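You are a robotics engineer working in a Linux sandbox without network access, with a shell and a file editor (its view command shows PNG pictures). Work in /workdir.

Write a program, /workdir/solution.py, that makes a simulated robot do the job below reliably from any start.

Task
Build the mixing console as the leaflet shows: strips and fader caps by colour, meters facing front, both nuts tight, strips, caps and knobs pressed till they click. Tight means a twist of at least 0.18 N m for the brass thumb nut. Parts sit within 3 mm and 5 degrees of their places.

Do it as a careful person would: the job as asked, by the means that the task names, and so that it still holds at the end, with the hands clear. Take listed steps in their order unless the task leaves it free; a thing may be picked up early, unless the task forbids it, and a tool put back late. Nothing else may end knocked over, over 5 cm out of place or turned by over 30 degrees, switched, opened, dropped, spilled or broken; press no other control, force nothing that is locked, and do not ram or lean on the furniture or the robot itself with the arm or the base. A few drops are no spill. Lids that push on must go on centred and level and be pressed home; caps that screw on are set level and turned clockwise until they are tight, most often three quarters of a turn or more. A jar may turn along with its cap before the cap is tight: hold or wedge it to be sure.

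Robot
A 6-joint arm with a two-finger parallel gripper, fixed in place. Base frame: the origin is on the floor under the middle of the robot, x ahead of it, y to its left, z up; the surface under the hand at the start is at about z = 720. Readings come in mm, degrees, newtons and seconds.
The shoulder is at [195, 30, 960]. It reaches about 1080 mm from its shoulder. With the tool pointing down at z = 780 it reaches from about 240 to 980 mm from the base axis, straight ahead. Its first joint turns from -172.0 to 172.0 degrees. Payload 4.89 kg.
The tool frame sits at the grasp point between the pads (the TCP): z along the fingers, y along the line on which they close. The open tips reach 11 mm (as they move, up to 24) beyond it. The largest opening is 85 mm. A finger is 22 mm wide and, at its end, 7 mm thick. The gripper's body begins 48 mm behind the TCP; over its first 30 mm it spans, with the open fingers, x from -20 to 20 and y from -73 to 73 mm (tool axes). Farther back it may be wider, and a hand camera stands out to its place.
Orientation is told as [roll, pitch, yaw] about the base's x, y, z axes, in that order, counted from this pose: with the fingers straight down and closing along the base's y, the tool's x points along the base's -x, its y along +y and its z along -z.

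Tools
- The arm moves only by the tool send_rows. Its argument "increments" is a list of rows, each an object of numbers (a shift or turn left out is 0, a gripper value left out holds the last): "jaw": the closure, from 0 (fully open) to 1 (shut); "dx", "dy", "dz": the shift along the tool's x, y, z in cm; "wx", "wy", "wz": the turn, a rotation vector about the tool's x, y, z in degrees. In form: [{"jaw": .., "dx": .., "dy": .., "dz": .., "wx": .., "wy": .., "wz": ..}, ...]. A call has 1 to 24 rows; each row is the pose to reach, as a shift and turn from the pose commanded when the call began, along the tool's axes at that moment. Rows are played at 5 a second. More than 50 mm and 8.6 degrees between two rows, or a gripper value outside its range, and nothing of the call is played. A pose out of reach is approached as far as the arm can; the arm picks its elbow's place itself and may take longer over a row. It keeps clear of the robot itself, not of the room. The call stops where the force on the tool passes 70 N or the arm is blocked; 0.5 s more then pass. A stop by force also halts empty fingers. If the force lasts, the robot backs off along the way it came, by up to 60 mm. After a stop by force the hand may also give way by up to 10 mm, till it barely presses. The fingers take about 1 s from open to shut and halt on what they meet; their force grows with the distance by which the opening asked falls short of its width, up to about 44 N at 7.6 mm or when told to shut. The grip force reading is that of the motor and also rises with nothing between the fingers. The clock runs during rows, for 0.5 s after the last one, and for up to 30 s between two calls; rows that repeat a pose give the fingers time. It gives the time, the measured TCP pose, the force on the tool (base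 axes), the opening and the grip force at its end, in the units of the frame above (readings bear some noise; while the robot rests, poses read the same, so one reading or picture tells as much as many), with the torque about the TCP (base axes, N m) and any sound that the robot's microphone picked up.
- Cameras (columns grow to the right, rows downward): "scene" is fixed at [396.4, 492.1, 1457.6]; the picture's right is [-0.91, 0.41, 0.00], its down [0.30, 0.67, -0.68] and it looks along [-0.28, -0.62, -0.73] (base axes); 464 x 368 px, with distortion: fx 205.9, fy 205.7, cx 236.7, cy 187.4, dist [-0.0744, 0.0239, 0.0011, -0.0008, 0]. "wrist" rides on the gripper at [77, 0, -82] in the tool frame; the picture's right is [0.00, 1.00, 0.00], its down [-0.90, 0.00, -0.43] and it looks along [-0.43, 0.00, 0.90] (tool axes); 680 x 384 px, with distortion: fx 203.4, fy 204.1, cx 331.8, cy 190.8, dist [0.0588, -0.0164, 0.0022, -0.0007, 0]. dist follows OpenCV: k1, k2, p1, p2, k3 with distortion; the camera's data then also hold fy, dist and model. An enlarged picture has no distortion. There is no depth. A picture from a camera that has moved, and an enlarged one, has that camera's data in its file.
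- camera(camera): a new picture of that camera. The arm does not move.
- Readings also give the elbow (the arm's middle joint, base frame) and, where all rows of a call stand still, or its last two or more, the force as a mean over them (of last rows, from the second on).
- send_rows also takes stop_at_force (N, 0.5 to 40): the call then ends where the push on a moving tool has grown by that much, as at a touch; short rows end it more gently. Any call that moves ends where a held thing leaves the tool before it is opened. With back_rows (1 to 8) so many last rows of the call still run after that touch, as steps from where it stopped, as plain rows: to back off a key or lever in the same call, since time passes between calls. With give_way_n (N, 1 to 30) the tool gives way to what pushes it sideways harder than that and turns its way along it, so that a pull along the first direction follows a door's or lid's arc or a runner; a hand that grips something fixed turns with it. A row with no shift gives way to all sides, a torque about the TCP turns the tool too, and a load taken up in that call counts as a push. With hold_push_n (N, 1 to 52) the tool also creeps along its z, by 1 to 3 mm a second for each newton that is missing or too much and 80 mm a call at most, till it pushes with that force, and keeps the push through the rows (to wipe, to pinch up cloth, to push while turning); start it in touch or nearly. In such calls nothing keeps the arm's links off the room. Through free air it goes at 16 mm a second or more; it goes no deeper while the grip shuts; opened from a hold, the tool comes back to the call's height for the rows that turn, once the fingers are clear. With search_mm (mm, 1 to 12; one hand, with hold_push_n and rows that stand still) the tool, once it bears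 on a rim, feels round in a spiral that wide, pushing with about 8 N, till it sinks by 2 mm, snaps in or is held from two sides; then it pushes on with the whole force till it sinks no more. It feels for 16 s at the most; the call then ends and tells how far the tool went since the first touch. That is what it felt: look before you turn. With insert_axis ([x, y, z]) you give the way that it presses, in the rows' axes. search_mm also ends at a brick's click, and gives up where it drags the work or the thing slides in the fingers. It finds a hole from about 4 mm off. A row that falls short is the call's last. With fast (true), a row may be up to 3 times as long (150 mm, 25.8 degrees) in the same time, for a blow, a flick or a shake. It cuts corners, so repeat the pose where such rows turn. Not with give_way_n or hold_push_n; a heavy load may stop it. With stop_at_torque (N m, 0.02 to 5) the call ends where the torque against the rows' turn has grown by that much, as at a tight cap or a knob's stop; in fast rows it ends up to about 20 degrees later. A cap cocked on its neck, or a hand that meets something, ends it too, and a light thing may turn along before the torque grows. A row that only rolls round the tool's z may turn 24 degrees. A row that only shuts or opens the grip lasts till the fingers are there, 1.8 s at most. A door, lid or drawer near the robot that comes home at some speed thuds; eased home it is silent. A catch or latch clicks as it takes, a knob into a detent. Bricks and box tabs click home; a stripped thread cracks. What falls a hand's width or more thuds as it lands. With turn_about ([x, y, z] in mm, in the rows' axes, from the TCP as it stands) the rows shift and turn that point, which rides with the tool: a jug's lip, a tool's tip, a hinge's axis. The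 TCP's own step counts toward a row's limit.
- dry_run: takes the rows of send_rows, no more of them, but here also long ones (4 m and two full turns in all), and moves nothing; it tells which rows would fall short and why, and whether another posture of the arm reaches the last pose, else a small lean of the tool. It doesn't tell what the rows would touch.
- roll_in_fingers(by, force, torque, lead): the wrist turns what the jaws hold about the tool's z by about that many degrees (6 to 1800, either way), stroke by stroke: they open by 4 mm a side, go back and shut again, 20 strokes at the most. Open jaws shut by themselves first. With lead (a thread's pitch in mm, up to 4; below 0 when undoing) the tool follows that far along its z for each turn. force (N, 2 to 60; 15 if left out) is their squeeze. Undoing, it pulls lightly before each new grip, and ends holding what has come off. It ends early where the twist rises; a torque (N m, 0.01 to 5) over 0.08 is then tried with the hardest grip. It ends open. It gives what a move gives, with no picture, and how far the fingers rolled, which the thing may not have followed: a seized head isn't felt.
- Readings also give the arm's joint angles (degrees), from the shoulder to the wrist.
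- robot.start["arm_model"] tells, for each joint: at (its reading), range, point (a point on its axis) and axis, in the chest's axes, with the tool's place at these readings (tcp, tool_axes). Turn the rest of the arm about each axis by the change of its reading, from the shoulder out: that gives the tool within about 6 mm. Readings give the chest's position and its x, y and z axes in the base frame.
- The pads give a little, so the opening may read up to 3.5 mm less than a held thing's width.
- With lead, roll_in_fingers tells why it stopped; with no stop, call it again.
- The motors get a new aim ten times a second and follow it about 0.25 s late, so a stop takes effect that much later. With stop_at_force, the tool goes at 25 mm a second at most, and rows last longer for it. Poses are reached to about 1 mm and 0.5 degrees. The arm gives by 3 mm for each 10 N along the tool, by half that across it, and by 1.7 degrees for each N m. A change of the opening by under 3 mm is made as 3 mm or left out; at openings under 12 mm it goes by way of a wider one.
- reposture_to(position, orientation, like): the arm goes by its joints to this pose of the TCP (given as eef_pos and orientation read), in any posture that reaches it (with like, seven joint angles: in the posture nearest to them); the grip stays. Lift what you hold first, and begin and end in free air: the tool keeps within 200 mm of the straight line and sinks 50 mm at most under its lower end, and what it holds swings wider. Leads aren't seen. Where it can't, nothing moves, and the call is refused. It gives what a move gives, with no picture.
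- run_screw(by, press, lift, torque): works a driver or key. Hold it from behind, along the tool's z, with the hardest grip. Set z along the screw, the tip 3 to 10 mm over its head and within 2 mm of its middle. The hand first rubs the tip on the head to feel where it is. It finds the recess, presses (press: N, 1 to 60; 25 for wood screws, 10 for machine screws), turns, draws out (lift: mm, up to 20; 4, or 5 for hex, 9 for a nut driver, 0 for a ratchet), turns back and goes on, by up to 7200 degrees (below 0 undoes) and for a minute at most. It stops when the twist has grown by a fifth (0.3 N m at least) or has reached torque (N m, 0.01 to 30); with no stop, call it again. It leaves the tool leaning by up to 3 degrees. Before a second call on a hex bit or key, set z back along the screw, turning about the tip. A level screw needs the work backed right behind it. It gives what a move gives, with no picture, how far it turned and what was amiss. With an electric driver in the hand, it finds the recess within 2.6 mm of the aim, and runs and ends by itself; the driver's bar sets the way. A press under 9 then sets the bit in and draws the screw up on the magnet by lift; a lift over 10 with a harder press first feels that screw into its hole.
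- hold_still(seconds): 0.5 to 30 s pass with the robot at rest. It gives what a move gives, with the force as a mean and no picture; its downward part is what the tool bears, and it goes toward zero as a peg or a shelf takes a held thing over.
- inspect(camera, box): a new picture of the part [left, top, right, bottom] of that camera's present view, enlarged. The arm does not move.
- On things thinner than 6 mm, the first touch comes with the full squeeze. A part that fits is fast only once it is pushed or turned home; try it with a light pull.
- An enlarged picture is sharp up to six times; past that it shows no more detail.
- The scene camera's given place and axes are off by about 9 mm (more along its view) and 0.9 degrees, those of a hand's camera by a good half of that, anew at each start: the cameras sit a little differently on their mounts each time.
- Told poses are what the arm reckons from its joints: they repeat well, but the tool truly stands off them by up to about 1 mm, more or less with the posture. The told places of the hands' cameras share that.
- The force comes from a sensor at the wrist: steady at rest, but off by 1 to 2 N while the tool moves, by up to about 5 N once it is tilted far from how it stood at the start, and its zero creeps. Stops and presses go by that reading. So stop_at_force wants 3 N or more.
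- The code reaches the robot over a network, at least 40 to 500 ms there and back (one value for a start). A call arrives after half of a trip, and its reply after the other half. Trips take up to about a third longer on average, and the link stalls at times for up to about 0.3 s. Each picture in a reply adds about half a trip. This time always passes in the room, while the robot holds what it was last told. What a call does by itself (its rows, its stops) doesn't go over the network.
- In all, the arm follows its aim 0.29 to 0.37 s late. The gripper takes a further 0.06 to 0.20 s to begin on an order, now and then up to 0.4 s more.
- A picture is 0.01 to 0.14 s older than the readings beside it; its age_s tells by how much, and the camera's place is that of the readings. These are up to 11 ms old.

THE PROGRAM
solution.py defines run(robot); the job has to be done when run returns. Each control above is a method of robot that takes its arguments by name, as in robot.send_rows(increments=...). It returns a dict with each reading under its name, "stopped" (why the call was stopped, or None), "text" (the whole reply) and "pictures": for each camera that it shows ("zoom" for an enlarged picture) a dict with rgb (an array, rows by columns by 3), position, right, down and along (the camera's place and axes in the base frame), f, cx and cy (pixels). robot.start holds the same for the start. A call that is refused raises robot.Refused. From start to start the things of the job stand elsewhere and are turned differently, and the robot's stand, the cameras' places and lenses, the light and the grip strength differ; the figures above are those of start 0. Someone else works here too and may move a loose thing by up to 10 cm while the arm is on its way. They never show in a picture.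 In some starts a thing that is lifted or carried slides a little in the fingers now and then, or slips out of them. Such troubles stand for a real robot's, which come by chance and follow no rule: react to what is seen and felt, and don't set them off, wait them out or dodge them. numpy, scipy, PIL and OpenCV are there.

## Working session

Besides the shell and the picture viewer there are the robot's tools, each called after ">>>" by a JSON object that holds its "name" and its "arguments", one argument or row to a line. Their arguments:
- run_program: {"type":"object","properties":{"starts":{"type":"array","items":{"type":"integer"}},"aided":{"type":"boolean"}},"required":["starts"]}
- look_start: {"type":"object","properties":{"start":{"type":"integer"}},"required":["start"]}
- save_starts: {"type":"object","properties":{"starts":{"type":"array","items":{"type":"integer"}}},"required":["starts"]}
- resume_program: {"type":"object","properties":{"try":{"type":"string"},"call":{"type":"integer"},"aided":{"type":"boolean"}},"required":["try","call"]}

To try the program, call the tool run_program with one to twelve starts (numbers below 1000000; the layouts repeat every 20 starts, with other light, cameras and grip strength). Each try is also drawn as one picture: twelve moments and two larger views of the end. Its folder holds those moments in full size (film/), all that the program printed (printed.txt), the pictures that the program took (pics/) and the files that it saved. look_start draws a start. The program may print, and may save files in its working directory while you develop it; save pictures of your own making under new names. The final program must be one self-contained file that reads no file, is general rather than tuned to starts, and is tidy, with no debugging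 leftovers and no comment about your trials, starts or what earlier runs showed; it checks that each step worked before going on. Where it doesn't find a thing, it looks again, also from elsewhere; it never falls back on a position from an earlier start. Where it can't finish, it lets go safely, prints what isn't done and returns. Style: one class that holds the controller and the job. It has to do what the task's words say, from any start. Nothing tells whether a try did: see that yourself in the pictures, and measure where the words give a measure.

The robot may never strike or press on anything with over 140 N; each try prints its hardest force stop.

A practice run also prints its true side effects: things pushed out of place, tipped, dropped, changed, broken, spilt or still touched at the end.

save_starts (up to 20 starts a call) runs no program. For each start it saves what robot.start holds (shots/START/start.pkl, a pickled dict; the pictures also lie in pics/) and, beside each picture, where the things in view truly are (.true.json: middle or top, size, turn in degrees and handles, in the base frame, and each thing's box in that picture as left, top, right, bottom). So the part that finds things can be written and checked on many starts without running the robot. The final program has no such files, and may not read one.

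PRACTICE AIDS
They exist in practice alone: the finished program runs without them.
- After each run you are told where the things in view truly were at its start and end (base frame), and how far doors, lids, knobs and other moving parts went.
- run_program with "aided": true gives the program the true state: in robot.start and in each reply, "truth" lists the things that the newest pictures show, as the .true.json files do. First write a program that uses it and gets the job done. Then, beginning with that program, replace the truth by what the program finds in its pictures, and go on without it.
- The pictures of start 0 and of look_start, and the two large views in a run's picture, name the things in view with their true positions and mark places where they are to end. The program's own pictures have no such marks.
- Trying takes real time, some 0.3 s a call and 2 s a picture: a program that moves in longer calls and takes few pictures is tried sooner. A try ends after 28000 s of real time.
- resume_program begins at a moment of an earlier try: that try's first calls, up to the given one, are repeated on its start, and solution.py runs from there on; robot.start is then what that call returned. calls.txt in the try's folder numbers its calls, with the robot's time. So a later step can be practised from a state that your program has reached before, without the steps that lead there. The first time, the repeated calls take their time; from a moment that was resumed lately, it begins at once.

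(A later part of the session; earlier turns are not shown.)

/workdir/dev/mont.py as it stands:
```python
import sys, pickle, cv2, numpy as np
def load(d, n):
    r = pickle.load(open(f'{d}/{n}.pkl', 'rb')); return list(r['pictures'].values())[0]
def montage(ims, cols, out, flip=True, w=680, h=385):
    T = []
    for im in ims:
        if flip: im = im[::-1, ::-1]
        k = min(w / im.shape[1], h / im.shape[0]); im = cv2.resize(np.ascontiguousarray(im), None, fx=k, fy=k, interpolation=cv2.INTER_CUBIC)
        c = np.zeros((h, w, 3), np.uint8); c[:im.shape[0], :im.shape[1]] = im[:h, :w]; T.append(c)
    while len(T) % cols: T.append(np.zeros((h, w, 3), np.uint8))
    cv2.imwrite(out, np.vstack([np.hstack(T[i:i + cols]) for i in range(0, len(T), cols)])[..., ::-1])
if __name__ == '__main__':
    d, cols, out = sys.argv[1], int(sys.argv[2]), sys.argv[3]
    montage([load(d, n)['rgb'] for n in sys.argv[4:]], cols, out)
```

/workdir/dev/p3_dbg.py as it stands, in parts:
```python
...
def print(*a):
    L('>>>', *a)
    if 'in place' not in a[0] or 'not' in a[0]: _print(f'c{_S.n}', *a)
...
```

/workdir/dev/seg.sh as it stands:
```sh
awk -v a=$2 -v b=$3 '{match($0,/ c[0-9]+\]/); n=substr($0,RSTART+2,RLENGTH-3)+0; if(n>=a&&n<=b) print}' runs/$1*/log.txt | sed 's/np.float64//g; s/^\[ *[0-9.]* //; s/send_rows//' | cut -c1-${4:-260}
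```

>>> {"name": "run_program", "arguments": {
  "starts": [115,116,117,118,119,120],
  "aided": true
}}

```text
start 115: the program ran to its end; ended at 3640 s after 1070 calls; force stops 0; side effects: none; picture: runs/037_start115/film.png
truly, at the start (base frame, mm): meter bridge middle [697.0, -558.0, 769.0], turned -90.0 degrees; red channel strip middle [587.0, 15.0, 770.0], turned -90.0 degrees; yellow channel strip middle [599.0, -85.0, 770.0], turned -90.0 degrees; green channel strip middle [587.0, 115.0, 770.0], turned -90.0 degrees; blue channel strip middle [599.0, -35.0, 770.0], turned -90.0 degrees; white main strip middle [587.0, 65.0, 769.0], turned -90.0 degrees; brass thumb nut middle [632.0, -495.0, 755.0], turned -90.0 degrees; brass thumb nut middle [632.0, -565.0, 755.0], turned -90.0 degrees; red fader cap middle [515.0, -555.0, 754.0], turned -102.0 degrees; yellow fader cap middle [515.0, -455.0, 754.0], turned -96.0 degrees; green fader cap middle [515.0, -655.0, 754.0], turned -90.0 degrees; blue fader cap middle [515.0, -505.0, 754.0], turned -84.0 degrees; white fader cap middle [515.0, -605.0, 754.0], turned -78.0 degrees; gain knob middle [575.0, -460.0, 755.0], turned -90.0 degrees; gain knob middle [575.0, -510.0, 755.0], turned -40.0 degrees; gain knob middle [575.0, -560.0, 755.0], turned 10.0 degrees
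truly, at the end (base frame, mm): meter bridge middle [697.0, -558.0, 769.0], turned -90.0 degrees; red channel strip middle [573.0, -178.0, 784.0], turned -90.0 degrees; yellow channel strip middle [573.0, -224.0, 784.0], turned -90.0 degrees; green channel strip middle [577.0, 100.0, 770.0], turned -90.0 degrees; blue channel strip middle [573.0, -316.0, 784.0], turned -90.0 degrees; white main strip middle [573.0, -362.0, 783.0], turned -90.0 degrees; brass thumb nut middle [632.0, -495.0, 755.0], turned -90.0 degrees; brass thumb nut middle [632.0, -565.0, 755.0], turned -90.0 degrees; red fader cap middle [515.0, -555.0, 754.0], turned -102.0 degrees; yellow fader cap middle [515.0, -455.0, 754.0], turned -96.0 degrees; green fader cap middle [515.0, -655.0, 754.0], turned -90.0 degrees; blue fader cap middle [515.0, -505.0, 754.0], turned -84.0 degrees; white fader cap middle [515.0, -605.0, 754.0], turned -78.0 degrees; gain knob middle [575.0, -460.0, 755.0], turned -90.0 degrees; gain knob middle [575.0, -510.0, 755.0], turned -40.0 degrees; gain knob middle [575.0, -560.0, 755.0], turned 10.0 degrees
c104 white strip: TEST DROP
c561 white strip: it is not to be seen
c570 green strip: something stood in the way
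c608 green strip: something stood in the way
c646 green strip: something stood in the way
c684 green strip: something stood in the way
c722 green strip: something stood in the way
c760 green strip: something stood in the way
c798 green strip: something stood in the way
c836 green strip: something stood in the way
c874 green strip: something stood in the way
c912 green strip: something stood in the way
c950 green strip: something stood in the way
c988 green strip: something stood in the way
c1069 stopped: the green strip was tried too often
c1070 not done: green strip, meter bridge, left nut, right nut, red fader cap, yellow fader cap, green fader cap, blue fader cap, white fader cap, knob of the red strip, knob of the yellow strip, knob of the green strip, knob of the blue strip
clock 3639.9 calls 1070 cpu 3533 real 4972

start 116: the program ran to its end; ended at 1434 s after 590 calls; force stops 0; side effects: none; picture: runs/037_start116/film.png
truly, at the start (base frame, mm): meter bridge middle [747.0, -508.0, 769.0], turned -90.0 degrees; red channel strip middle [637.0, 65.0, 770.0], turned -90.0 degrees; yellow channel strip middle [649.0, -35.0, 770.0], turned -90.0 degrees; green channel strip middle [637.0, 165.0, 770.0], turned -90.0 degrees; blue channel strip middle [649.0, 15.0, 770.0], turned -90.0 degrees; white main strip middle [637.0, 115.0, 769.0], turned -90.0 degrees; brass thumb nut middle [682.0, -445.0, 755.0], turned -90.0 degrees; brass thumb nut middle [682.0, -515.0, 755.0], turned -90.0 degrees; red fader cap middle [565.0, -505.0, 754.0], turned -102.0 degrees; yellow fader cap middle [565.0, -405.0, 754.0], turned -96.0 degrees; green fader cap middle [565.0, -605.0, 754.0], turned -90.0 degrees; blue fader cap middle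 [565.0, -455.0, 754.0], turned -84.0 degrees; white fader cap middle [565.0, -555.0, 754.0], turned -78.0 degrees; gain knob middle [625.0, -410.0, 755.0], turned -90.0 degrees; gain knob middle [625.0, -460.0, 755.0], turned -40.0 degrees; gain knob middle [625.0, -510.0, 755.0], turned 10.0 degrees
truly, at the end (base frame, mm): meter bridge middle [697.0, -220.0, 807.0], turned -90.0 degrees; red channel strip middle [623.0, -128.0, 784.0], turned -90.0 degrees; yellow channel strip middle [623.0, -174.0, 784.0], turned -90.0 degrees; green channel strip middle [623.0, -220.0, 784.0], turned -90.0 degrees; blue channel strip middle [623.0, -266.0, 784.0], turned -90.0 degrees; white main strip middle [623.0, -312.0, 783.0], turned -90.0 degrees; brass thumb nut middle [700.0, -328.0, 799.0], turned -109.0 degrees; brass thumb nut middle [700.0, -112.0, 799.0], turned -119.0 degrees; red fader cap middle [586.0, -129.0, 802.0], turned -90.0 degrees; yellow fader cap middle [586.0, -175.0, 802.0], turned -90.0 degrees; green fader cap middle [586.0, -221.0, 802.0], turned -90.0 degrees; blue fader cap middle [586.0, -267.0, 802.0], turned -90.0 degrees; white fader cap middle [586.0, -312.0, 802.0], turned -90.0 degrees; gain knob middle [656.0, -266.0, 803.0], turned -90.0 degrees; gain knob middle [656.0, -220.0, 803.0], turned -90.0 degrees; gain knob middle [656.0, -128.0, 803.0], turned -90.0 degrees
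c66 blue strip: TEST DROP
c117 red strip: TEST DROP
c323 white fader cap: TEST DROP
c453 knob of the green strip: TEST DROP
c590 the console is built
clock 1433.7 calls 590 cpu 184 real 1057

start 117: the program ran to its end; ended at 1634 s after 553 calls; force stops 0; side effects: none; picture: runs/037_start117/film.png
truly, at the start (base frame, mm): meter bridge middle [747.0, -458.0, 769.0], turned -90.0 degrees; red channel strip middle [637.0, 115.0, 770.0], turned -90.0 degrees; yellow channel strip middle [649.0, 15.0, 770.0], turned -90.0 degrees; green channel strip middle [637.0, 215.0, 770.0], turned -90.0 degrees; blue channel strip middle [649.0, 65.0, 770.0], turned -90.0 degrees; white main strip middle [637.0, 165.0, 769.0], turned -90.0 degrees; brass thumb nut middle [682.0, -395.0, 755.0], turned -90.0 degrees; brass thumb nut middle [682.0, -465.0, 755.0], turned -90.0 degrees; red fader cap middle [565.0, -455.0, 754.0], turned -102.0 degrees; yellow fader cap middle [565.0, -355.0, 754.0], turned -96.0 degrees; green fader cap middle [565.0, -555.0, 754.0], turned -90.0 degrees; blue fader cap middle [565.0, -405.0, 754.0], turned -84.0 degrees; white fader cap middle [565.0, -505.0, 754.0], turned -78.0 degrees; gain knob middle [625.0, -360.0, 755.0], turned -90.0 degrees; gain knob middle [625.0, -410.0, 755.0], turned -40.0 degrees; gain knob middle [625.0, -460.0, 755.0], turned 10.0 degrees
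truly, at the end (base frame, mm): meter bridge middle [698.0, -171.0, 807.0], turned -90.0 degrees; red channel strip middle [623.0, -78.0, 784.0], turned -90.0 degrees; yellow channel strip middle [623.0, -124.0, 784.0], turned -90.0 degrees; green channel strip middle [623.0, -170.0, 784.0], turned -90.0 degrees; blue channel strip middle [623.0, -216.0, 784.0], turned -90.0 degrees; white main strip middle [623.0, -262.0, 783.0], turned -90.0 degrees; brass thumb nut middle [700.0, -278.0, 799.0], turned -116.0 degrees; brass thumb nut middle [700.0, -62.0, 799.0], turned -118.0 degrees; red fader cap middle [586.0, -78.0, 802.0], turned -90.0 degrees; yellow fader cap middle [586.0, -124.0, 802.0], turned -90.0 degrees; green fader cap middle [586.0, -170.0, 802.0], turned -90.0 degrees; blue fader cap middle [586.0, -216.0, 802.0], turned -90.0 degrees; white fader cap middle [586.0, -262.0, 802.0], turned -91.0 degrees; gain knob middle [656.0, -216.0, 803.0], turned -90.0 degrees; gain knob middle [656.0, -124.0, 803.0], turned -90.0 degrees; gain knob middle [656.0, -78.0, 803.0], turned -91.0 degrees
c44 yellow strip: the fingers met something
c93 blue strip: it slipped out of the fingers
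c160 blue strip: it slipped out of the fingers
c212 red strip: TEST DROP
c282 green strip: TEST DROP
c553 the console is built
clock 1633.3 calls 553 cpu 295 real 1329

start 118: the program ran to its end; ended at 1472 s after 537 calls; force stops 0; side effects: none; picture: runs/037_start118/film.png
truly, at the start (base frame, mm): meter bridge middle [797.0, -508.0, 769.0], turned -90.0 degrees; red channel strip middle [687.0, 65.0, 770.0], turned -90.0 degrees; yellow channel strip middle [699.0, -35.0, 770.0], turned -90.0 degrees; green channel strip middle [687.0, 165.0, 770.0], turned -90.0 degrees; blue channel strip middle [699.0, 15.0, 770.0], turned -90.0 degrees; white main strip middle [687.0, 115.0, 769.0], turned -90.0 degrees; brass thumb nut middle [732.0, -445.0, 755.0], turned -90.0 degrees; brass thumb nut middle [732.0, -515.0, 755.0], turned -90.0 degrees; red fader cap middle [615.0, -505.0, 754.0], turned -102.0 degrees; yellow fader cap middle [615.0, -405.0, 754.0], turned -96.0 degrees; green fader cap middle [615.0, -605.0, 754.0], turned -90.0 degrees; blue fader cap middle [615.0, -455.0, 754.0], turned -84.0 degrees; white fader cap middle [615.0, -555.0, 754.0], turned -78.0 degrees; gain knob middle [675.0, -410.0, 755.0], turned -90.0 degrees; gain knob middle [675.0, -460.0, 755.0], turned -40.0 degrees; gain knob middle [675.0, -510.0, 755.0], turned 10.0 degrees
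truly, at the end (base frame, mm): meter bridge middle [748.0, -221.0, 807.0], turned -90.0 degrees; red channel strip middle [673.0, -128.0, 784.0], turned -90.0 degrees; yellow channel strip middle [673.0, -174.0, 784.0], turned -90.0 degrees; green channel strip middle [673.0, -220.0, 784.0], turned -90.0 degrees; blue channel strip middle [673.0, -266.0, 784.0], turned -90.0 degrees; white main strip middle [673.0, -312.0, 783.0], turned -90.0 degrees; brass thumb nut middle [750.0, -112.0, 799.0], turned -115.0 degrees; brass thumb nut middle [750.0, -328.0, 799.0], turned -116.0 degrees; red fader cap middle [636.0, -128.0, 802.0], turned -90.0 degrees; yellow fader cap middle [636.0, -174.0, 802.0], turned -90.0 degrees; green fader cap middle [636.0, -220.0, 802.0], turned -90.0 degrees; blue fader cap middle [636.0, -266.0, 802.0], turned -90.0 degrees; white fader cap middle [636.0, -312.0, 802.0], turned -91.0 degrees; gain knob middle [706.0, -266.0, 803.0], turned -89.0 degrees; gain knob middle [706.0, -128.0, 803.0], turned -90.0 degrees; gain knob middle [706.0, -174.0, 803.0], turned -90.0 degrees
c49 yellow strip: TEST DROP
c141 blue strip: TEST DROP
c208 white strip: TEST DROP
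c422 green fader cap: TEST DROP
c537 the console is built
clock 1471.9 calls 537 cpu 271 real 1226

start 119: the program ran to its end; ended at 1433 s after 532 calls; force stops 0; side effects: none; picture: runs/037_start119/film.png
truly, at the start (base frame, mm): meter bridge middle [747.0, -558.0, 769.0], turned -90.0 degrees; red channel strip middle [637.0, 15.0, 770.0], turned -90.0 degrees; yellow channel strip middle [649.0, -85.0, 770.0], turned -90.0 degrees; green channel strip middle [637.0, 115.0, 770.0], turned -90.0 degrees; blue channel strip middle [649.0, -35.0, 770.0], turned -90.0 degrees; white main strip middle [637.0, 65.0, 769.0], turned -90.0 degrees; brass thumb nut middle [682.0, -495.0, 755.0], turned -90.0 degrees; brass thumb nut middle [682.0, -565.0, 755.0], turned -90.0 degrees; red fader cap middle [565.0, -555.0, 754.0], turned -102.0 degrees; yellow fader cap middle [565.0, -455.0, 754.0], turned -96.0 degrees; green fader cap middle [565.0, -655.0, 754.0], turned -90.0 degrees; blue fader cap middle [565.0, -505.0, 754.0], turned -84.0 degrees; white fader cap middle [565.0, -605.0, 754.0], turned -78.0 degrees; gain knob middle [625.0, -460.0, 755.0], turned -90.0 degrees; gain knob middle [625.0, -510.0, 755.0], turned -40.0 degrees; gain knob middle [625.0, -560.0, 755.0], turned 10.0 degrees
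truly, at the end (base frame, mm): meter bridge middle [697.0, -269.0, 808.0], turned -90.0 degrees; red channel strip middle [622.0, -178.0, 784.0], turned -90.0 degrees; yellow channel strip middle [622.0, -224.0, 784.0], turned -90.0 degrees; green channel strip middle [623.0, -270.0, 784.0], turned -90.0 degrees; blue channel strip middle [623.0, -316.0, 784.0], turned -90.0 degrees; white main strip middle [623.0, -362.0, 783.0], turned -90.0 degrees; brass thumb nut middle [699.0, -162.0, 801.0], turned 74.0 degrees; brass thumb nut middle [700.0, -378.0, 799.0], turned -84.0 degrees; red fader cap middle [585.0, -178.0, 802.0], turned -90.0 degrees; yellow fader cap middle [585.0, -224.0, 802.0], turned -90.0 degrees; green fader cap middle [586.0, -270.0, 802.0], turned -90.0 degrees; blue fader cap middle [586.0, -316.0, 802.0], turned -90.0 degrees; white fader cap middle [586.0, -362.0, 802.0], turned -90.0 degrees; gain knob middle [656.0, -270.0, 803.0], turned -89.0 degrees; gain knob middle [655.0, -224.0, 803.0], turned -90.0 degrees; gain knob middle [655.0, -178.0, 803.0], turned -89.0 degrees
c65 blue strip: TEST DROP
c401 knob of the yellow strip: TEST DROP
c532 the console is built
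clock 1432.4 calls 532 cpu 273 real 1192

start 120: the program ran to its end; ended at 1997 s after 695 calls; force stops 0; side effects: none; picture: runs/037_start120/film.png
truly, at the start (base frame, mm): meter bridge middle [747.0, -458.0, 769.0], turned -90.0 degrees; red channel strip middle [637.0, 115.0, 770.0], turned -90.0 degrees; yellow channel strip middle [649.0, 15.0, 770.0], turned -90.0 degrees; green channel strip middle [637.0, 215.0, 770.0], turned -90.0 degrees; blue channel strip middle [649.0, 65.0, 770.0], turned -90.0 degrees; white main strip middle [637.0, 165.0, 769.0], turned -90.0 degrees; brass thumb nut middle [682.0, -395.0, 755.0], turned -90.0 degrees; brass thumb nut middle [682.0, -465.0, 755.0], turned -90.0 degrees; red fader cap middle [565.0, -455.0, 754.0], turned -102.0 degrees; yellow fader cap middle [565.0, -355.0, 754.0], turned -96.0 degrees; green fader cap middle [565.0, -555.0, 754.0], turned -90.0 degrees; blue fader cap middle [565.0, -405.0, 754.0], turned -84.0 degrees; white fader cap middle [565.0, -505.0, 754.0], turned -78.0 degrees; gain knob middle [625.0, -360.0, 755.0], turned -90.0 degrees; gain knob middle [625.0, -410.0, 755.0], turned -40.0 degrees; gain knob middle [625.0, -460.0, 755.0], turned 10.0 degrees
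truly, at the end (base frame, mm): meter bridge middle [697.0, -170.0, 807.0], turned -90.0 degrees; red channel strip middle [623.0, -79.0, 784.0], turned -90.0 degrees; yellow channel strip middle [623.0, -125.0, 784.0], turned -90.0 degrees; green channel strip middle [623.0, -171.0, 784.0], turned -90.0 degrees; blue channel strip middle [623.0, -217.0, 784.0], turned -90.0 degrees; white main strip middle [623.0, -263.0, 783.0], turned -90.0 degrees; brass thumb nut middle [700.0, -63.0, 799.0], turned -115.0 degrees; brass thumb nut middle [700.0, -279.0, 799.0], turned -85.0 degrees; red fader cap middle [586.0, -79.0, 802.0], turned -90.0 degrees; yellow fader cap middle [586.0, -125.0, 802.0], turned -90.0 degrees; green fader cap middle [586.0, -171.0, 802.0], turned -90.0 degrees; blue fader cap middle [586.0, -216.0, 802.0], turned -90.0 degrees; white fader cap middle [586.0, -263.0, 802.0], turned -90.0 degrees; gain knob middle [656.0, -217.0, 803.0], turned -90.0 degrees; gain knob middle [656.0, -171.0, 803.0], turned -89.0 degrees; gain knob middle [656.0, -79.0, 803.0], turned -90.0 degrees
c50 yellow strip: TEST DROP
c113 red strip: it slipped out of the fingers
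c184 green strip: TEST DROP
c270 meter bridge: it slipped out of the fingers
c391 right nut: TEST DROP
c433 right nut: it slipped out of the fingers
c548 white fader cap: TEST DROP
c695 the console is built
clock 1996.4 calls 695 cpu 347 real 1550
```

```bash
cd /workdir; cat dev/seg.sh; grep -n ">>>" runs/037_start119/log.txt | head -12; awk '/green strip: in place/,/left nut: in place/' runs/037_start119/log.txt | grep -v "landed\|check q\|see_frame" | sed 's/np.float64//g; s/^\[ *[0-9.]* //' | cut -c1-235 | head -120
```

```text
awk -v a=$2 -v b=$3 '{match($0,/ c[0-9]+\]/); n=substr($0,RSTART+2,RLENGTH-3)+0; if(n>=a&&n<=b) print}' runs/$1*/log.txt | sed 's/np.float64//g; s/^\[ *[0-9.]* //; s/send_rows//' | cut -c1-${4:-260}
112:[  84.0 c54] >>> yellow strip: in place
132:[ 102.8 c65] >>> blue strip: TEST DROP
293:[ 454.9 c176] >>> blue strip: in place
328:[ 483.8 c192] >>> red strip: in place
368:[ 517.2 c210] >>> white strip: in place
406:[ 551.0 c227] >>> green strip: in place
457:[ 589.3 c247] >>> meter bridge: in place
507:[ 750.2 c268] >>> left nut: in place
548:[ 940.0 c289] >>> right nut: in place
595:[ 973.0 c307] >>> yellow fader cap: in place
631:[1000.2 c323] >>> blue fader cap: in place
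667:[1028.9 c339] >>> red fader cap: in place
c227] >>> green strip: in place
c228]    send_rows  [616.0, -270.0, 859.0] [0.2, -0.3, 0.1] F [0.8, 0.2, -0.2] g 36.3 
c229]    send_rows  [686.2, -268.8, 920.1] [0.1, 10.3, 0.0] F [0.4, 0.3, -0.3] g 84.7 
c230]    inspect pic 80 [150, 29, 513, 234]
c230] SITS True red strip [0.09, -0.24, 0.0, 0.0, 0.0, 0.1] [0.95]
c230] SITS True yellow strip [0.12, -0.2, 0.0, 0.0, 0.0, -0.26] [0.89]
c230] SITS True green strip [0.06, -0.13, 0.0, 0.0, 0.0, 0.08] [0.89]
c230] SITS True blue strip [0.09, -0.06, 0.0, 0.0, 0.0, 0.27] [0.92]
c230] SITS True white strip [0.16, 0.02, 0.0, 0.0, 0.0, 0.05] [0.86]
c230] plan meter bridge (30, [749.05, -557.59, 796.76, 0.0, 0.0, -89.99], 40, 0, -23.3)
c231]    send_rows  [748.9, -557.8, 858.9] [-0.3, -0.1, -90.1] F [0.3, 0.5, -0.1] g 40.5 
c232]    send_rows  [749.0, -557.5, 821.6] [0.1, -0.1, -90.1] F [0.6, 0.4, 0.1] g 40.5 
c233]    inspect pic 81 [29, 0, 635, 342]
c233] check meter bridge [748.05, -557.59, 749.64, 0.0, 0.0, 0.01] -> [747.3, -557.54, 749.64, 0.0, 0.0, -0.23]
c233] check left nut [682.78, -494.31, 749.64, 0.0, 0.0, 0.0] -> [681.85, -495.09, 749.64, 0.0, 0.0, 0.0]
c233] check red fader cap [565.42, -554.4, 749.64, 0.0, 0.0, 168.09] -> [564.81, -555.27, 749.64, 0.0, 0.0, 168.0]
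c233] check white fader cap [565.46, -604.5, 749.64, 0.0, 0.0, 12.25] -> [564.68, -605.33, 749.64, 0.0, 0.0, 11.71]
c233] check knob of the red strip [625.55, -559.45, 749.64, 0.0, 0.0, 99.82] -> [624.82, -560.15, 749.64, 0.0, 0.0, 105.16]
c233] check knob of the yellow strip [625.51, -509.33, 749.64, 0.0, 0.0, 49.79] -> [624.73, -510.01, 749.64, 0.0, 0.0, 50.0]
c234]    send_rows {'stop_at_force': 5} [748.0, -557.6, 796.5] [0.1, -0.1, -90.1] F [0.4, -0.4, 0.3] g 40.5 
c235]    send_rows  [747.9, -557.5, 796.7] [0.1, -0.1, -90.1] F [-0.2, -0.5, 0.6] g 29.9 
c236] TRUE meter bridge [747.0, -558.0, 777.0] yaw 0.0 tilt 0 [756.0, 798.0]
c236]    send_rows  [748.2, -557.7, 804.7] [0.1, -0.1, -90.1] F [0.5, 0.4, -2.1] g 29.9 
c237] TRUE meter bridge [697.0, -270.0, 843.0] yaw 0.0 tilt 0 [822.0, 865.0]
c237]    send_rows  [698.5, -269.5, 870.7] [-0.2, 0.0, -90.1] F [0.4, 0.0, -2.4] g 29.9 
c238]    inspect pic 82 [0, 0, 674, 381]
c239]    inspect pic 83 [241, 0, 433, 109]
c239] HELD meter bridge [0.03 0.14 0.05] [-0.61  0.05 -0.69] [0.83]
c239] PLACE meter bridge frame [630.52, -269.7, 749.62, 0.0, 0.0, -0.01] seat [697.12, -269.71, 787.82, 0.0, 0.0, -0.01] nominal [697.12, -269.71, 787.82, 0.0, 0.0, -0.01] [0.72]
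c240] TRUE meter bridge [697.0, -270.0, 831.0] yaw 0.0 tilt 0 [810.0, 852.0]
c240]    send_rows  [698.5, -269.7, 858.7] [-0.2, 0.0, -90.1] F [0.8, 0.7, -1.9] g 29.9 
c241] TRUE meter bridge [697.0, -269.0, 808.0] yaw 0.0 tilt 0 [786.0, 830.0]
c241]    send_rows {'stop_at_force': 4} [697.8, -268.7, 835.8] [0.1, 0.2, -90.0] F [0.1, -0.2, -2.2] g 29.9 stopped in row 18: the force on the tool changed by as much as was asked; the commanded pose now lies on the row's line, as far
c241] ENTER meter bridge True (False,) height 1.6 off [ 0.33 -0.24 -1.6  -0.07  0.34  0.04]
c242]    send_rows {'hold_push_n': 8} [697.8, -268.7, 835.4] [0.1, 0.2, -90.0] F [-0.7, 1.0, 4.8] g 29.9 
c242] pressed (8,) height 1.2 off [ 0.33 -0.24 -1.2  -0.07  0.34  0.04]
c243]    send_rows {'hold_push_n': 2} [697.6, -268.7, 835.5] [0.1, 0.1, -90.0] F [0.6, -0.2, -1.5] g 29.9 
c243] pressed (2,) height 1.3 off [ 0.33 -0.44 -1.31 -0.07  0.24  0.04]
c244]    send_rows  [697.6, -268.6, 835.0] [0.1, 0.2, -90.0] F [0.5, 0.1, 0.0] g 34.3 
c245]    send_rows  [697.6, -268.6, 864.9] [0.1, 0.1, -90.0] F [0.4, 0.6, -0.1] g 34.3 
c246]    send_rows  [686.6, -270.0, 920.3] [0.0, 9.9, 0.0] F [0.5, 0.3, -0.6] g 84.7 
c247]    inspect pic 84 [151, 27, 514, 233]
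c247] SITS True meter bridge [0.04, 0.6, 0.0, 0.0, 0.0, -0.08] [0.63]
c247] >>> meter bridge: in place
c248]    send_rows  [686.6, -270.0, 920.2] [0.0, 9.9, 0.0] F [0.6, 0.1, -0.6] g 84.7 
c249]    inspect pic 85 [151, 27, 515, 233]
c249] SITS True red strip [0.06, -0.19, 0.0, 0.0, 0.0, 0.06] [0.93]
c249] SITS True yellow strip [0.07, -0.17, 0.0, 0.0, 0.0, -0.33] [0.89]
c249] SITS True green strip [0.02, -0.12, 0.0, 0.0, 0.0, 0.08] [0.88]
c249] SITS True blue strip [0.01, -0.06, 0.0, 0.0, 0.0, 0.25] [0.92]
c249] SITS True white strip [0.11, -0.02, 0.0, 0.0, 0.0, 0.06] [0.89]
c249] SITS True meter bridge [0.02, 0.66, 0.0, 0.0, 0.0, -0.09] [0.63]
c249] plan left nut (28, [681.85, -495.09, 778.42, 0.0, 0.0, 0.0], 38, 0, -35.0)
c250]    send_rows  [681.0, -495.1, 859.3] [0.1, 0.1, 0.1] F [0.1, -0.1, 0.2] g 38.1 
c251]    send_rows  [682.3, -494.6, 794.8] [0.1, 0.2, 0.1] F [0.1, 0.3, 0.4] g 38.1 
c252]    inspect pic 86 [221, 162, 442, 287]
c252] check left nut [681.85, -495.09, 749.64, 0.0, 0.0, 0.0] -> [683.03, -494.47, 749.64, 0.0, 0.0, 0.0]
c253]    send_rows {'stop_at_force': 5} [683.5, -493.8, 778.3] [0.1, 0.2, 0.1] F [0.0, 0.2, 0.4] g 37.6 
c254]    send_rows  [683.5, -493.7, 778.7] [0.0, -0.2, -0.3] F [0.1, 0.4, 0.9] g 27.9 
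c255] TRUE brass thumb nut [682.0, -494.0, 763.0] yaw 0.0 tilt 0 [756.0, 770.0]
c255]    send_rows  [683.2, -494.2, 786.4] [0.0, -0.2, -0.3] F [-0.1, 0.0, -0.2] g 27.9 
c256] TRUE brass thumb nut [700.0, -161.0, 838.0] yaw 0.0 tilt 0 [831.0, 845.0]
c256]    send_rows  [701.4, -160.8, 861.0] [0.1, -0.2, -0.3] F [0.3, 0.3, -0.4] g 27.9 
c257] TRUE brass thumb nut [700.0, -161.0, 829.0] yaw 0.0 tilt 0 [822.0, 836.0]
c257]    send_rows {'stop_at_force': 8} [701.4, -160.7, 852.6] [0.1, -0.2, -0.3] F [0.3, 0.1, -0.3] g 27.9 
c258]    inspect pic 87 [188, 153, 478, 317]
c258] HELD left nut [ 0.01 -0.02  0.01] [-0.34  0.34 -0.01] [0.94]
c258] PLACE left nut frame [630.71, -268.86, 750.22, 0.0, 0.0, -0.17] seat [700.62, -161.06, 793.62, 0.0, 0.0, -0.17] nominal [700.62, -161.06, 793.62, 0.0, 0.0, -0.17] [0.68, 0.69, 0.54, 0.27, 0.69, 0.69]
c259] TRUE brass thumb nut [700.0, -162.0, 818.0] yaw 0.0 tilt 0 [811.0, 826.0]
c259]    send_rows  [701.5, -161.5, 841.9] [0.0, -0.3, -0.3] F [0.0, 0.0, -0.2] g 27.9 
c260] TRUE brass thumb nut [699.0, -162.0, 805.0] yaw 0.0 tilt 0 [798.0, 812.0]
c260]    send_rows {'stop_at_force': 4} [700.7, -161.9, 829.0] [0.1, 0.0, -0.3] F [0.6, 0.2, 0.3] g 27.9 stopped in row 11: the force on the tool changed by as much as was asked; the commanded pose now lies on the row's line, as far al
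c260] ENTER left nut True (False,) height 6.33 off [ 0.16 -0.49 -6.33 -0.09 -0.02  0.14]
c261]    send_rows {'hold_push_n': 6} [700.6, -161.9, 829.0] [0.1, -0.1, -0.3] F [-0.4, 0.7, 4.8] g 27.9 
c261] pressed (6,) height 6.33 off [ 0.26 -0.49 -6.33 -0.09 -0.12  0.14]
c262]    roll_in_fingers {'by': 360, 'force': 15, 'torque': 0.25, 'lead': 1.0} [699.7, -161.6, 827.8] [-0.1, -0.1, -180.0] F [0.7, 0.4, 0.1] g 42.0 fingers rolled: 360.0 | strokes: 3
c263]    send_rows {'stop_at_force': 6} [701.0, -160.8, 826.0] [-0.1, -0.1, -180.0] F [0.3, 0.0, 0.1] g 42.0 
c264] TRUE brass thumb nut [699.0, -162.0, 802.0] yaw 1.0 tilt 0 [795.0, 809.0]
c264]    roll_in_fingers {'by': 720, 'force': 15, 'torque': 0.25, 'lead': 1.0} [699.3, -161.9, 824.1] [-0.4, -0.2, -179.8] F [0.0, 0.3, 0.2] g 42.0 fingers rolled: 720.0 | strokes: 5
c265]    send_rows {'stop_at_force': 6} [700.4, -160.9, 825.3] [0.1, -0.3, -179.8] F [0.5, 0.4, -0.1] g 42.0 
c266] TRUE brass thumb nut [699.0, -161.0, 801.0] yaw 164.0 tilt 0 [794.0, 808.0]
c266]    roll_in_fingers {'by': 720, 'force': 15, 'torque': 0.25, 'lead': 1.0} [699.5, -161.2, 825.5] [-0.2, -0.1, -30.0] F [0.0, 0.0, 0.6] g 42.5 fingers rolled: 541.0 | strokes: 6 | stopped: the twist at the wrist rose to the torque 
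c267]    send_rows  [699.0, -161.1, 855.5] [-0.2, -0.1, -30.0] F [0.3, 0.0, -0.1] g 42.5 
c268]    inspect pic 88 [245, 164, 422, 264]
c268] SITS True left nut [0.39, -0.49, 0.0, 0.0, 0.0, -0.0] [0.81]
c268] >>> left nut: in place
c390] >>> knob of the green strip: in place
c390] plan knob of the yellow strip (16, [626.25, -509.61, 777.06, 0.0, 0.0, 49.7], 26, 0, -33.5)
c391]    send_rows  [655.7, -270.0, 868.5] [0.1, -0.1, 0.7] F [0.6, 0.8, -0.1] g 20.0 
c392]    send_rows  [626.5, -509.8, 859.1] [0.4, 0.0, 49.8] F [0.6, 0.8, 0.1] g 26.0 
c393]    send_rows  [626.5, -509.5, 796.1] [-0.1, 0.1, 49.8] F [0.4, 0.7, -0.4] g 26.0 
c394]    inspect pic 113 [230, 164, 436, 280]
c394] check knob of the yellow strip [626.25, -509.61, 749.64, 0.0, 0.0, 49.7] -> [625.39, -509.01, 749.64, 0.0, 0.0, 50.19]
c395]    send_rows {'stop_at_force': 5} [625.4, -508.7, 777.2] [-0.1, 0.1, 50.3] F [0.4, 0.6, 0.4] g 26.0 
c396]    send_rows  [625.4, -508.8, 777.2] [-0.1, 0.1, 50.3] F [0.4, 0.8, 0.8] g 16.1 
c397] TRUE gain knob [625.0, -510.0, 763.0] yaw 50.0 tilt 1 [756.0, 771.0]
c397]    send_rows  [625.6, -508.6, 784.8] [-0.1, 0.1, 50.3] F [0.1, 0.0, -0.1] g 16.1 
c398] TRUE gain knob [648.0, -288.0, 827.0] yaw 11.0 tilt 1 [819.0, 834.0]
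c398]    send_rows  [649.2, -287.7, 847.6] [0.1, -0.2, 11.0] F [0.4, 0.7, 0.0] g 16.1 
c399] TRUE gain knob [636.0, -294.0, 799.0] yaw 72.0 tilt 59 [787.0, 810.0]
c399]    send_rows  [649.2, -287.7, 847.6] [0.1, -0.2, 10.9] F [0.5, 0.7, -0.1] g 31.9 
c400]    send_rows  [649.5, -287.7, 872.3] [0.1, -0.2, 10.9] F [0.2, 0.6, 0.4] g 31.9 
c401]    send_rows  [649.4, -287.5, 873.0] [0.1, -0.2, 10.9] F [0.4, 0.8, 0.4] g 0.0 
c401] >>> knob of the yellow strip: TEST DROP
c402]    send_rows  [649.4, -287.5, 873.0] [0.1, -0.2, 10.9] F [0.5, 0.7, 0.2] g 20.0 
c403]    send_rows  [649.2, -287.4, 908.0] [0.1, -0.2, 10.9] F [0.2, 0.9, -0.5] g 20.0 
c404]    send_rows  [696.0, -294.2, 961.3] [0.0, 9.0, 0.4] F [0.1, 0.2, -0.2] g 85.1 
c405]    inspect pic 114 [143, 20, 521, 234]
c405] seek q []
c406]    send_rows  [646.4, -305.0, 924.5] [0.2, -19.9, 96.4] F [1.5, 1.0, 0.2] g 85.1 
c407]    inspect pic 115 [199, 50, 465, 200]
c408]    send_rows  [635.5, -295.7, 924.5] [0.3, -20.1, 6.4] F [-0.1, 0.9, 0.2] g 85.1 
c409]    inspect pic 116 [198, 48, 465, 199]
c410]    send_rows  [689.3, -329.9, 912.1] [-0.3, 10.0, -38.5] F [0.8, 1.4, -0.3] g 85.1 
c411]    inspect pic 117 [185, 52, 481, 219]
c412]    send_rows  [644.4, -284.9, 925.0] [0.0, -19.9, -83.6] F [-0.4, 0.2, -1.0] g 85.1 
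c413]    inspect pic 118 [199, 50, 465, 199]
c414]    send_rows  [655.1, -294.5, 924.8] [0.1, -19.9, -173.5] F [0.6, 0.4, -0.9] g 85.1 
c415]    inspect pic 119 [198, 49, 464, 199]
c415] LOOK knob of the yellow strip [ 645. -295.  796.] 70 [(0.58, (0.47), [638.47, -287.33, 797.31, 47.88, -33.61, 12.49], 58), (0.39, (-0.01), [668.14, -226.45, 834.97, -0.79, 71.81, -2.06], 72)]
```

```bash
cd /workdir; python3 dev/off.py raw 037_start119 82 83 84 87 2>&1 | tail -3
```

```text
(no output)
```

View /tmp/a.png

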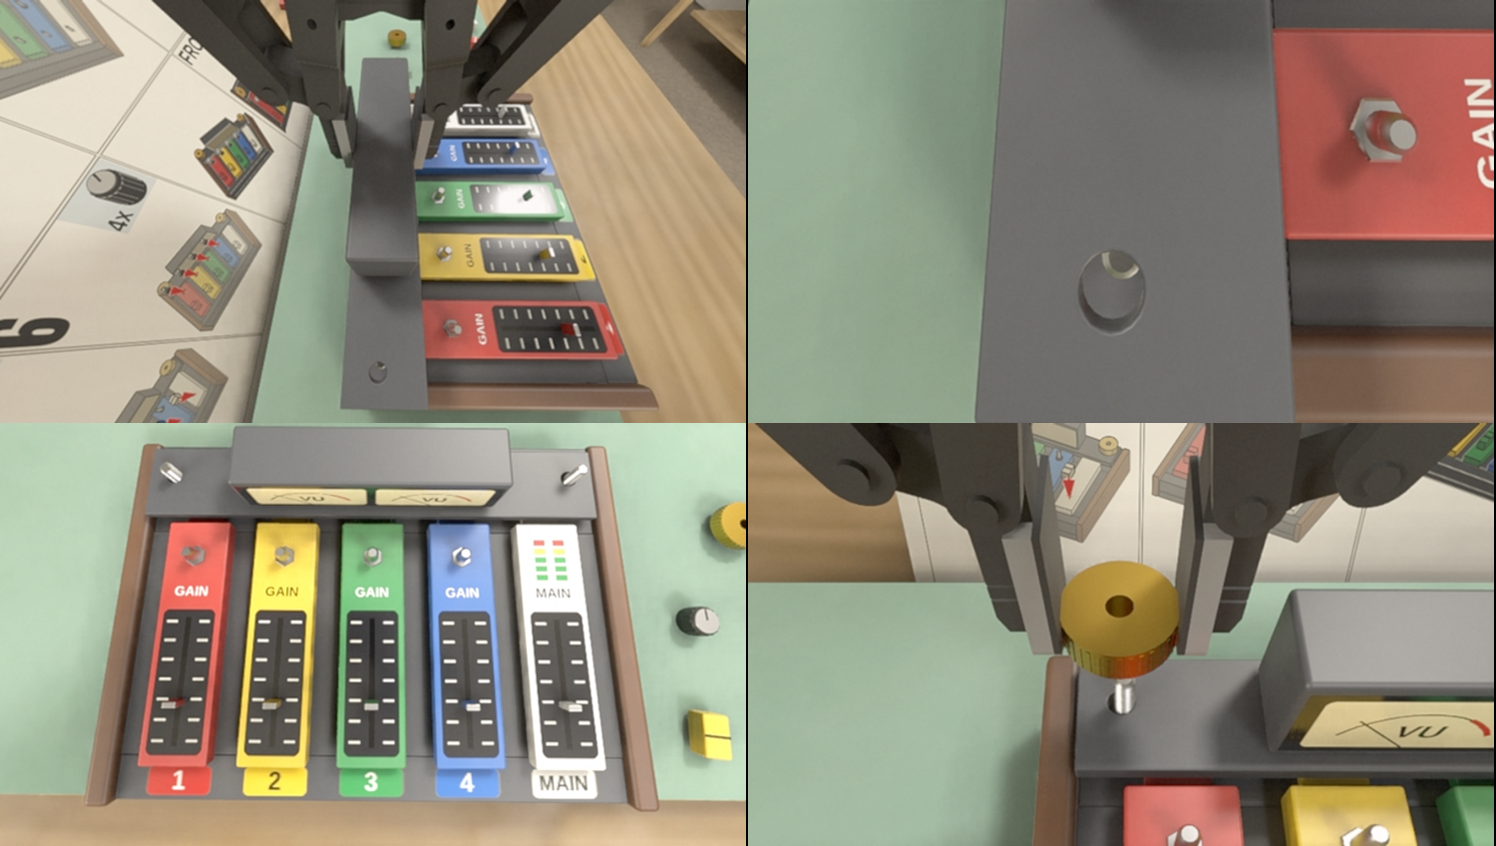

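```bash
cd /workdir; cat > solution.py <<'EOF'
def show(r, tag):
    t = r.get('truth') or []
    t = t if isinstance(t, list) else t.get('things', [])
    print(tag, r['eef_pos'], r['orientation'], r['contact_force'], r['wrist_torque'], r['stopped'], [(o['name'][:6], o['centre'], o['foot_top_z']) for o in t if 'bridge' in o['name'] or 'green channel' in o['name']])
def run(robot):
    show(robot.start, 'start')
    show(robot.send_rows(increments=[{'dz': 0.0}] * 3, hold_push_n=5), 'press')
    for dx in (-0.2, 0.4, -0.2):
        show(robot.send_rows(increments=[{'dx': dx * k} for k in (0.5, 1, 1, 1)], hold_push_n=5), dx)
    show(robot.send_rows(increments=[{'dz': 0.0}] * 3, hold_push_n=2), 'ease')
    show(robot.send_rows(increments=[{'jaw': 0.6}]), 'open')
    show(robot.send_rows(increments=[{'dz': -1.5}, {'dz': -3}, {'dz': -3}]), 'up')
EOF
```

```text
(no output)
```

>>> {"name": "resume_program", "arguments": {
  "try": "037_start119",
  "call": 241,
  "aided": true
}}

```text
start 119: the program ran to its end; ended at 590 s after 7 calls; force stops 0; side effects: none; picture: runs/038_start119/film.png
truly, at the start (base frame, mm): meter bridge middle [747.0, -558.0, 769.0], turned -90.0 degrees; red channel strip middle [637.0, 15.0, 770.0], turned -90.0 degrees; yellow channel strip middle [649.0, -85.0, 770.0], turned -90.0 degrees; green channel strip middle [637.0, 115.0, 770.0], turned -90.0 degrees; blue channel strip middle [649.0, -35.0, 770.0], turned -90.0 degrees; white main strip middle [637.0, 65.0, 769.0], turned -90.0 degrees; brass thumb nut middle [682.0, -495.0, 755.0], turned -90.0 degrees; brass thumb nut middle [682.0, -565.0, 755.0], turned -90.0 degrees; red fader cap middle [565.0, -555.0, 754.0], turned -102.0 degrees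; yellow fader cap middle [565.0, -455.0, 754.0], turned -96.0 degrees; green fader cap middle [565.0, -655.0, 754.0], turned -90.0 degrees; blue fader cap middle [565.0, -505.0, 754.0], turned -84.0 degrees; white fader cap middle [565.0, -605.0, 754.0], turned -78.0 degrees; gain knob middle [625.0, -460.0, 755.0], turned -90.0 degrees; gain knob middle [625.0, -510.0, 755.0], turned -40.0 degrees; gain knob middle [625.0, -560.0, 755.0], turned 10.0 degrees
truly, at the end (base frame, mm): meter bridge middle [697.0, -269.0, 807.0], turned -90.0 degrees; red channel strip middle [622.0, -178.0, 784.0], turned -90.0 degrees; yellow channel strip middle [622.0, -224.0, 784.0], turned -90.0 degrees; green channel strip middle [622.0, -270.0, 784.0], turned -90.0 degrees; blue channel strip middle [623.0, -316.0, 784.0], turned -90.0 degrees; white main strip middle [623.0, -362.0, 783.0], turned -90.0 degrees; brass thumb nut middle [682.0, -495.0, 755.0], turned -90.0 degrees; brass thumb nut middle [682.0, -565.0, 755.0], turned -90.0 degrees; red fader cap middle [565.0, -555.0, 754.0], turned -102.0 degrees; yellow fader cap middle [565.0, -455.0, 754.0], turned -96.0 degrees; green fader cap middle [565.0, -655.0, 754.0], turned -90.0 degrees; blue fader cap middle [565.0, -505.0, 754.0], turned -84.0 degrees; white fader cap middle [565.0, -605.0, 754.0], turned -78.0 degrees; gain knob middle [625.0, -460.0, 755.0], turned -90.0 degrees; gain knob middle [625.0, -510.0, 755.0], turned -40.0 degrees; gain knob middle [625.0, -560.0, 755.0], turned 10.0 degrees
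start [697.7, -268.7, 835.7] [0.1, 0.2, -90.0] [0.1, -0.2, -2.2] [-0.02, 0.01, 0.0] stopped in row 18: the force on the tool changed by as much as was asked; the commanded pose now lies on the row's line, as far along as the tool got [('meter ', [697.0, -269.0, 808.0], [786.0, 830.0]), ('green ', [622.0, -270.0, 784.0], [762.0, 806.0])]
press [697.5, -268.7, 835.4] [0.1, 0.2, -90.0] [-0.8, -0.2, 1.0] [-0.11, -0.05, 0.0] None [('meter ', [696.0, -269.0, 808.0], [786.0, 830.0]), ('green ', [622.0, -270.0, 784.0], [762.0, 806.0])]
-0.2 [698.1, -270.8, 834.7] [0.1, 0.1, -90.0] [-0.9, 0.8, 2.3] [0.11, 0.09, 0.05] None [('meter ', [697.0, -271.0, 807.0], [786.0, 828.0]), ('green ', [622.0, -270.0, 784.0], [762.0, 806.0])]
0.4 [698.0, -268.5, 834.6] [0.1, 0.0, -90.0] [-0.4, -4.2, 2.3] [-0.25, 0.14, 0.0] None [('meter ', [697.0, -269.0, 807.0], [786.0, 828.0]), ('green ', [622.0, -270.0, 784.0], [762.0, 806.0])]
-0.2 [698.0, -268.2, 834.6] [0.1, 0.0, -90.0] [-0.3, -0.1, 3.0] [-0.06, 0.1, 0.07] None [('meter ', [697.0, -269.0, 807.0], [786.0, 828.0]), ('green ', [622.0, -270.0, 784.0], [762.0, 806.0])]
ease [697.9, -268.9, 835.0] [0.1, 0.1, -90.1] [0.6, 0.0, -1.7] [-0.05, 0.09, -0.01] None [('meter ', [697.0, -269.0, 808.0], [786.0, 829.0]), ('green ', [622.0, -270.0, 784.0], [762.0, 806.0])]
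open [697.9, -268.9, 835.1] [0.1, 0.1, -90.1] [0.6, -0.2, 0.1] [0.05, 0.09, -0.01] None [('meter ', [697.0, -269.0, 807.0], [786.0, 828.0]), ('green ', [622.0, -270.0, 784.0], [762.0, 806.0])]
up [698.1, -268.9, 865.0] [0.1, 0.1, -90.1] [0.1, 0.2, 0.5] [-0.01, 0.0, -0.02] None [('meter ', [697.0, -269.0, 807.0], [786.0, 828.0]), ('green ', [622.0, -270.0, 784.0], [762.0, 806.0])]
```

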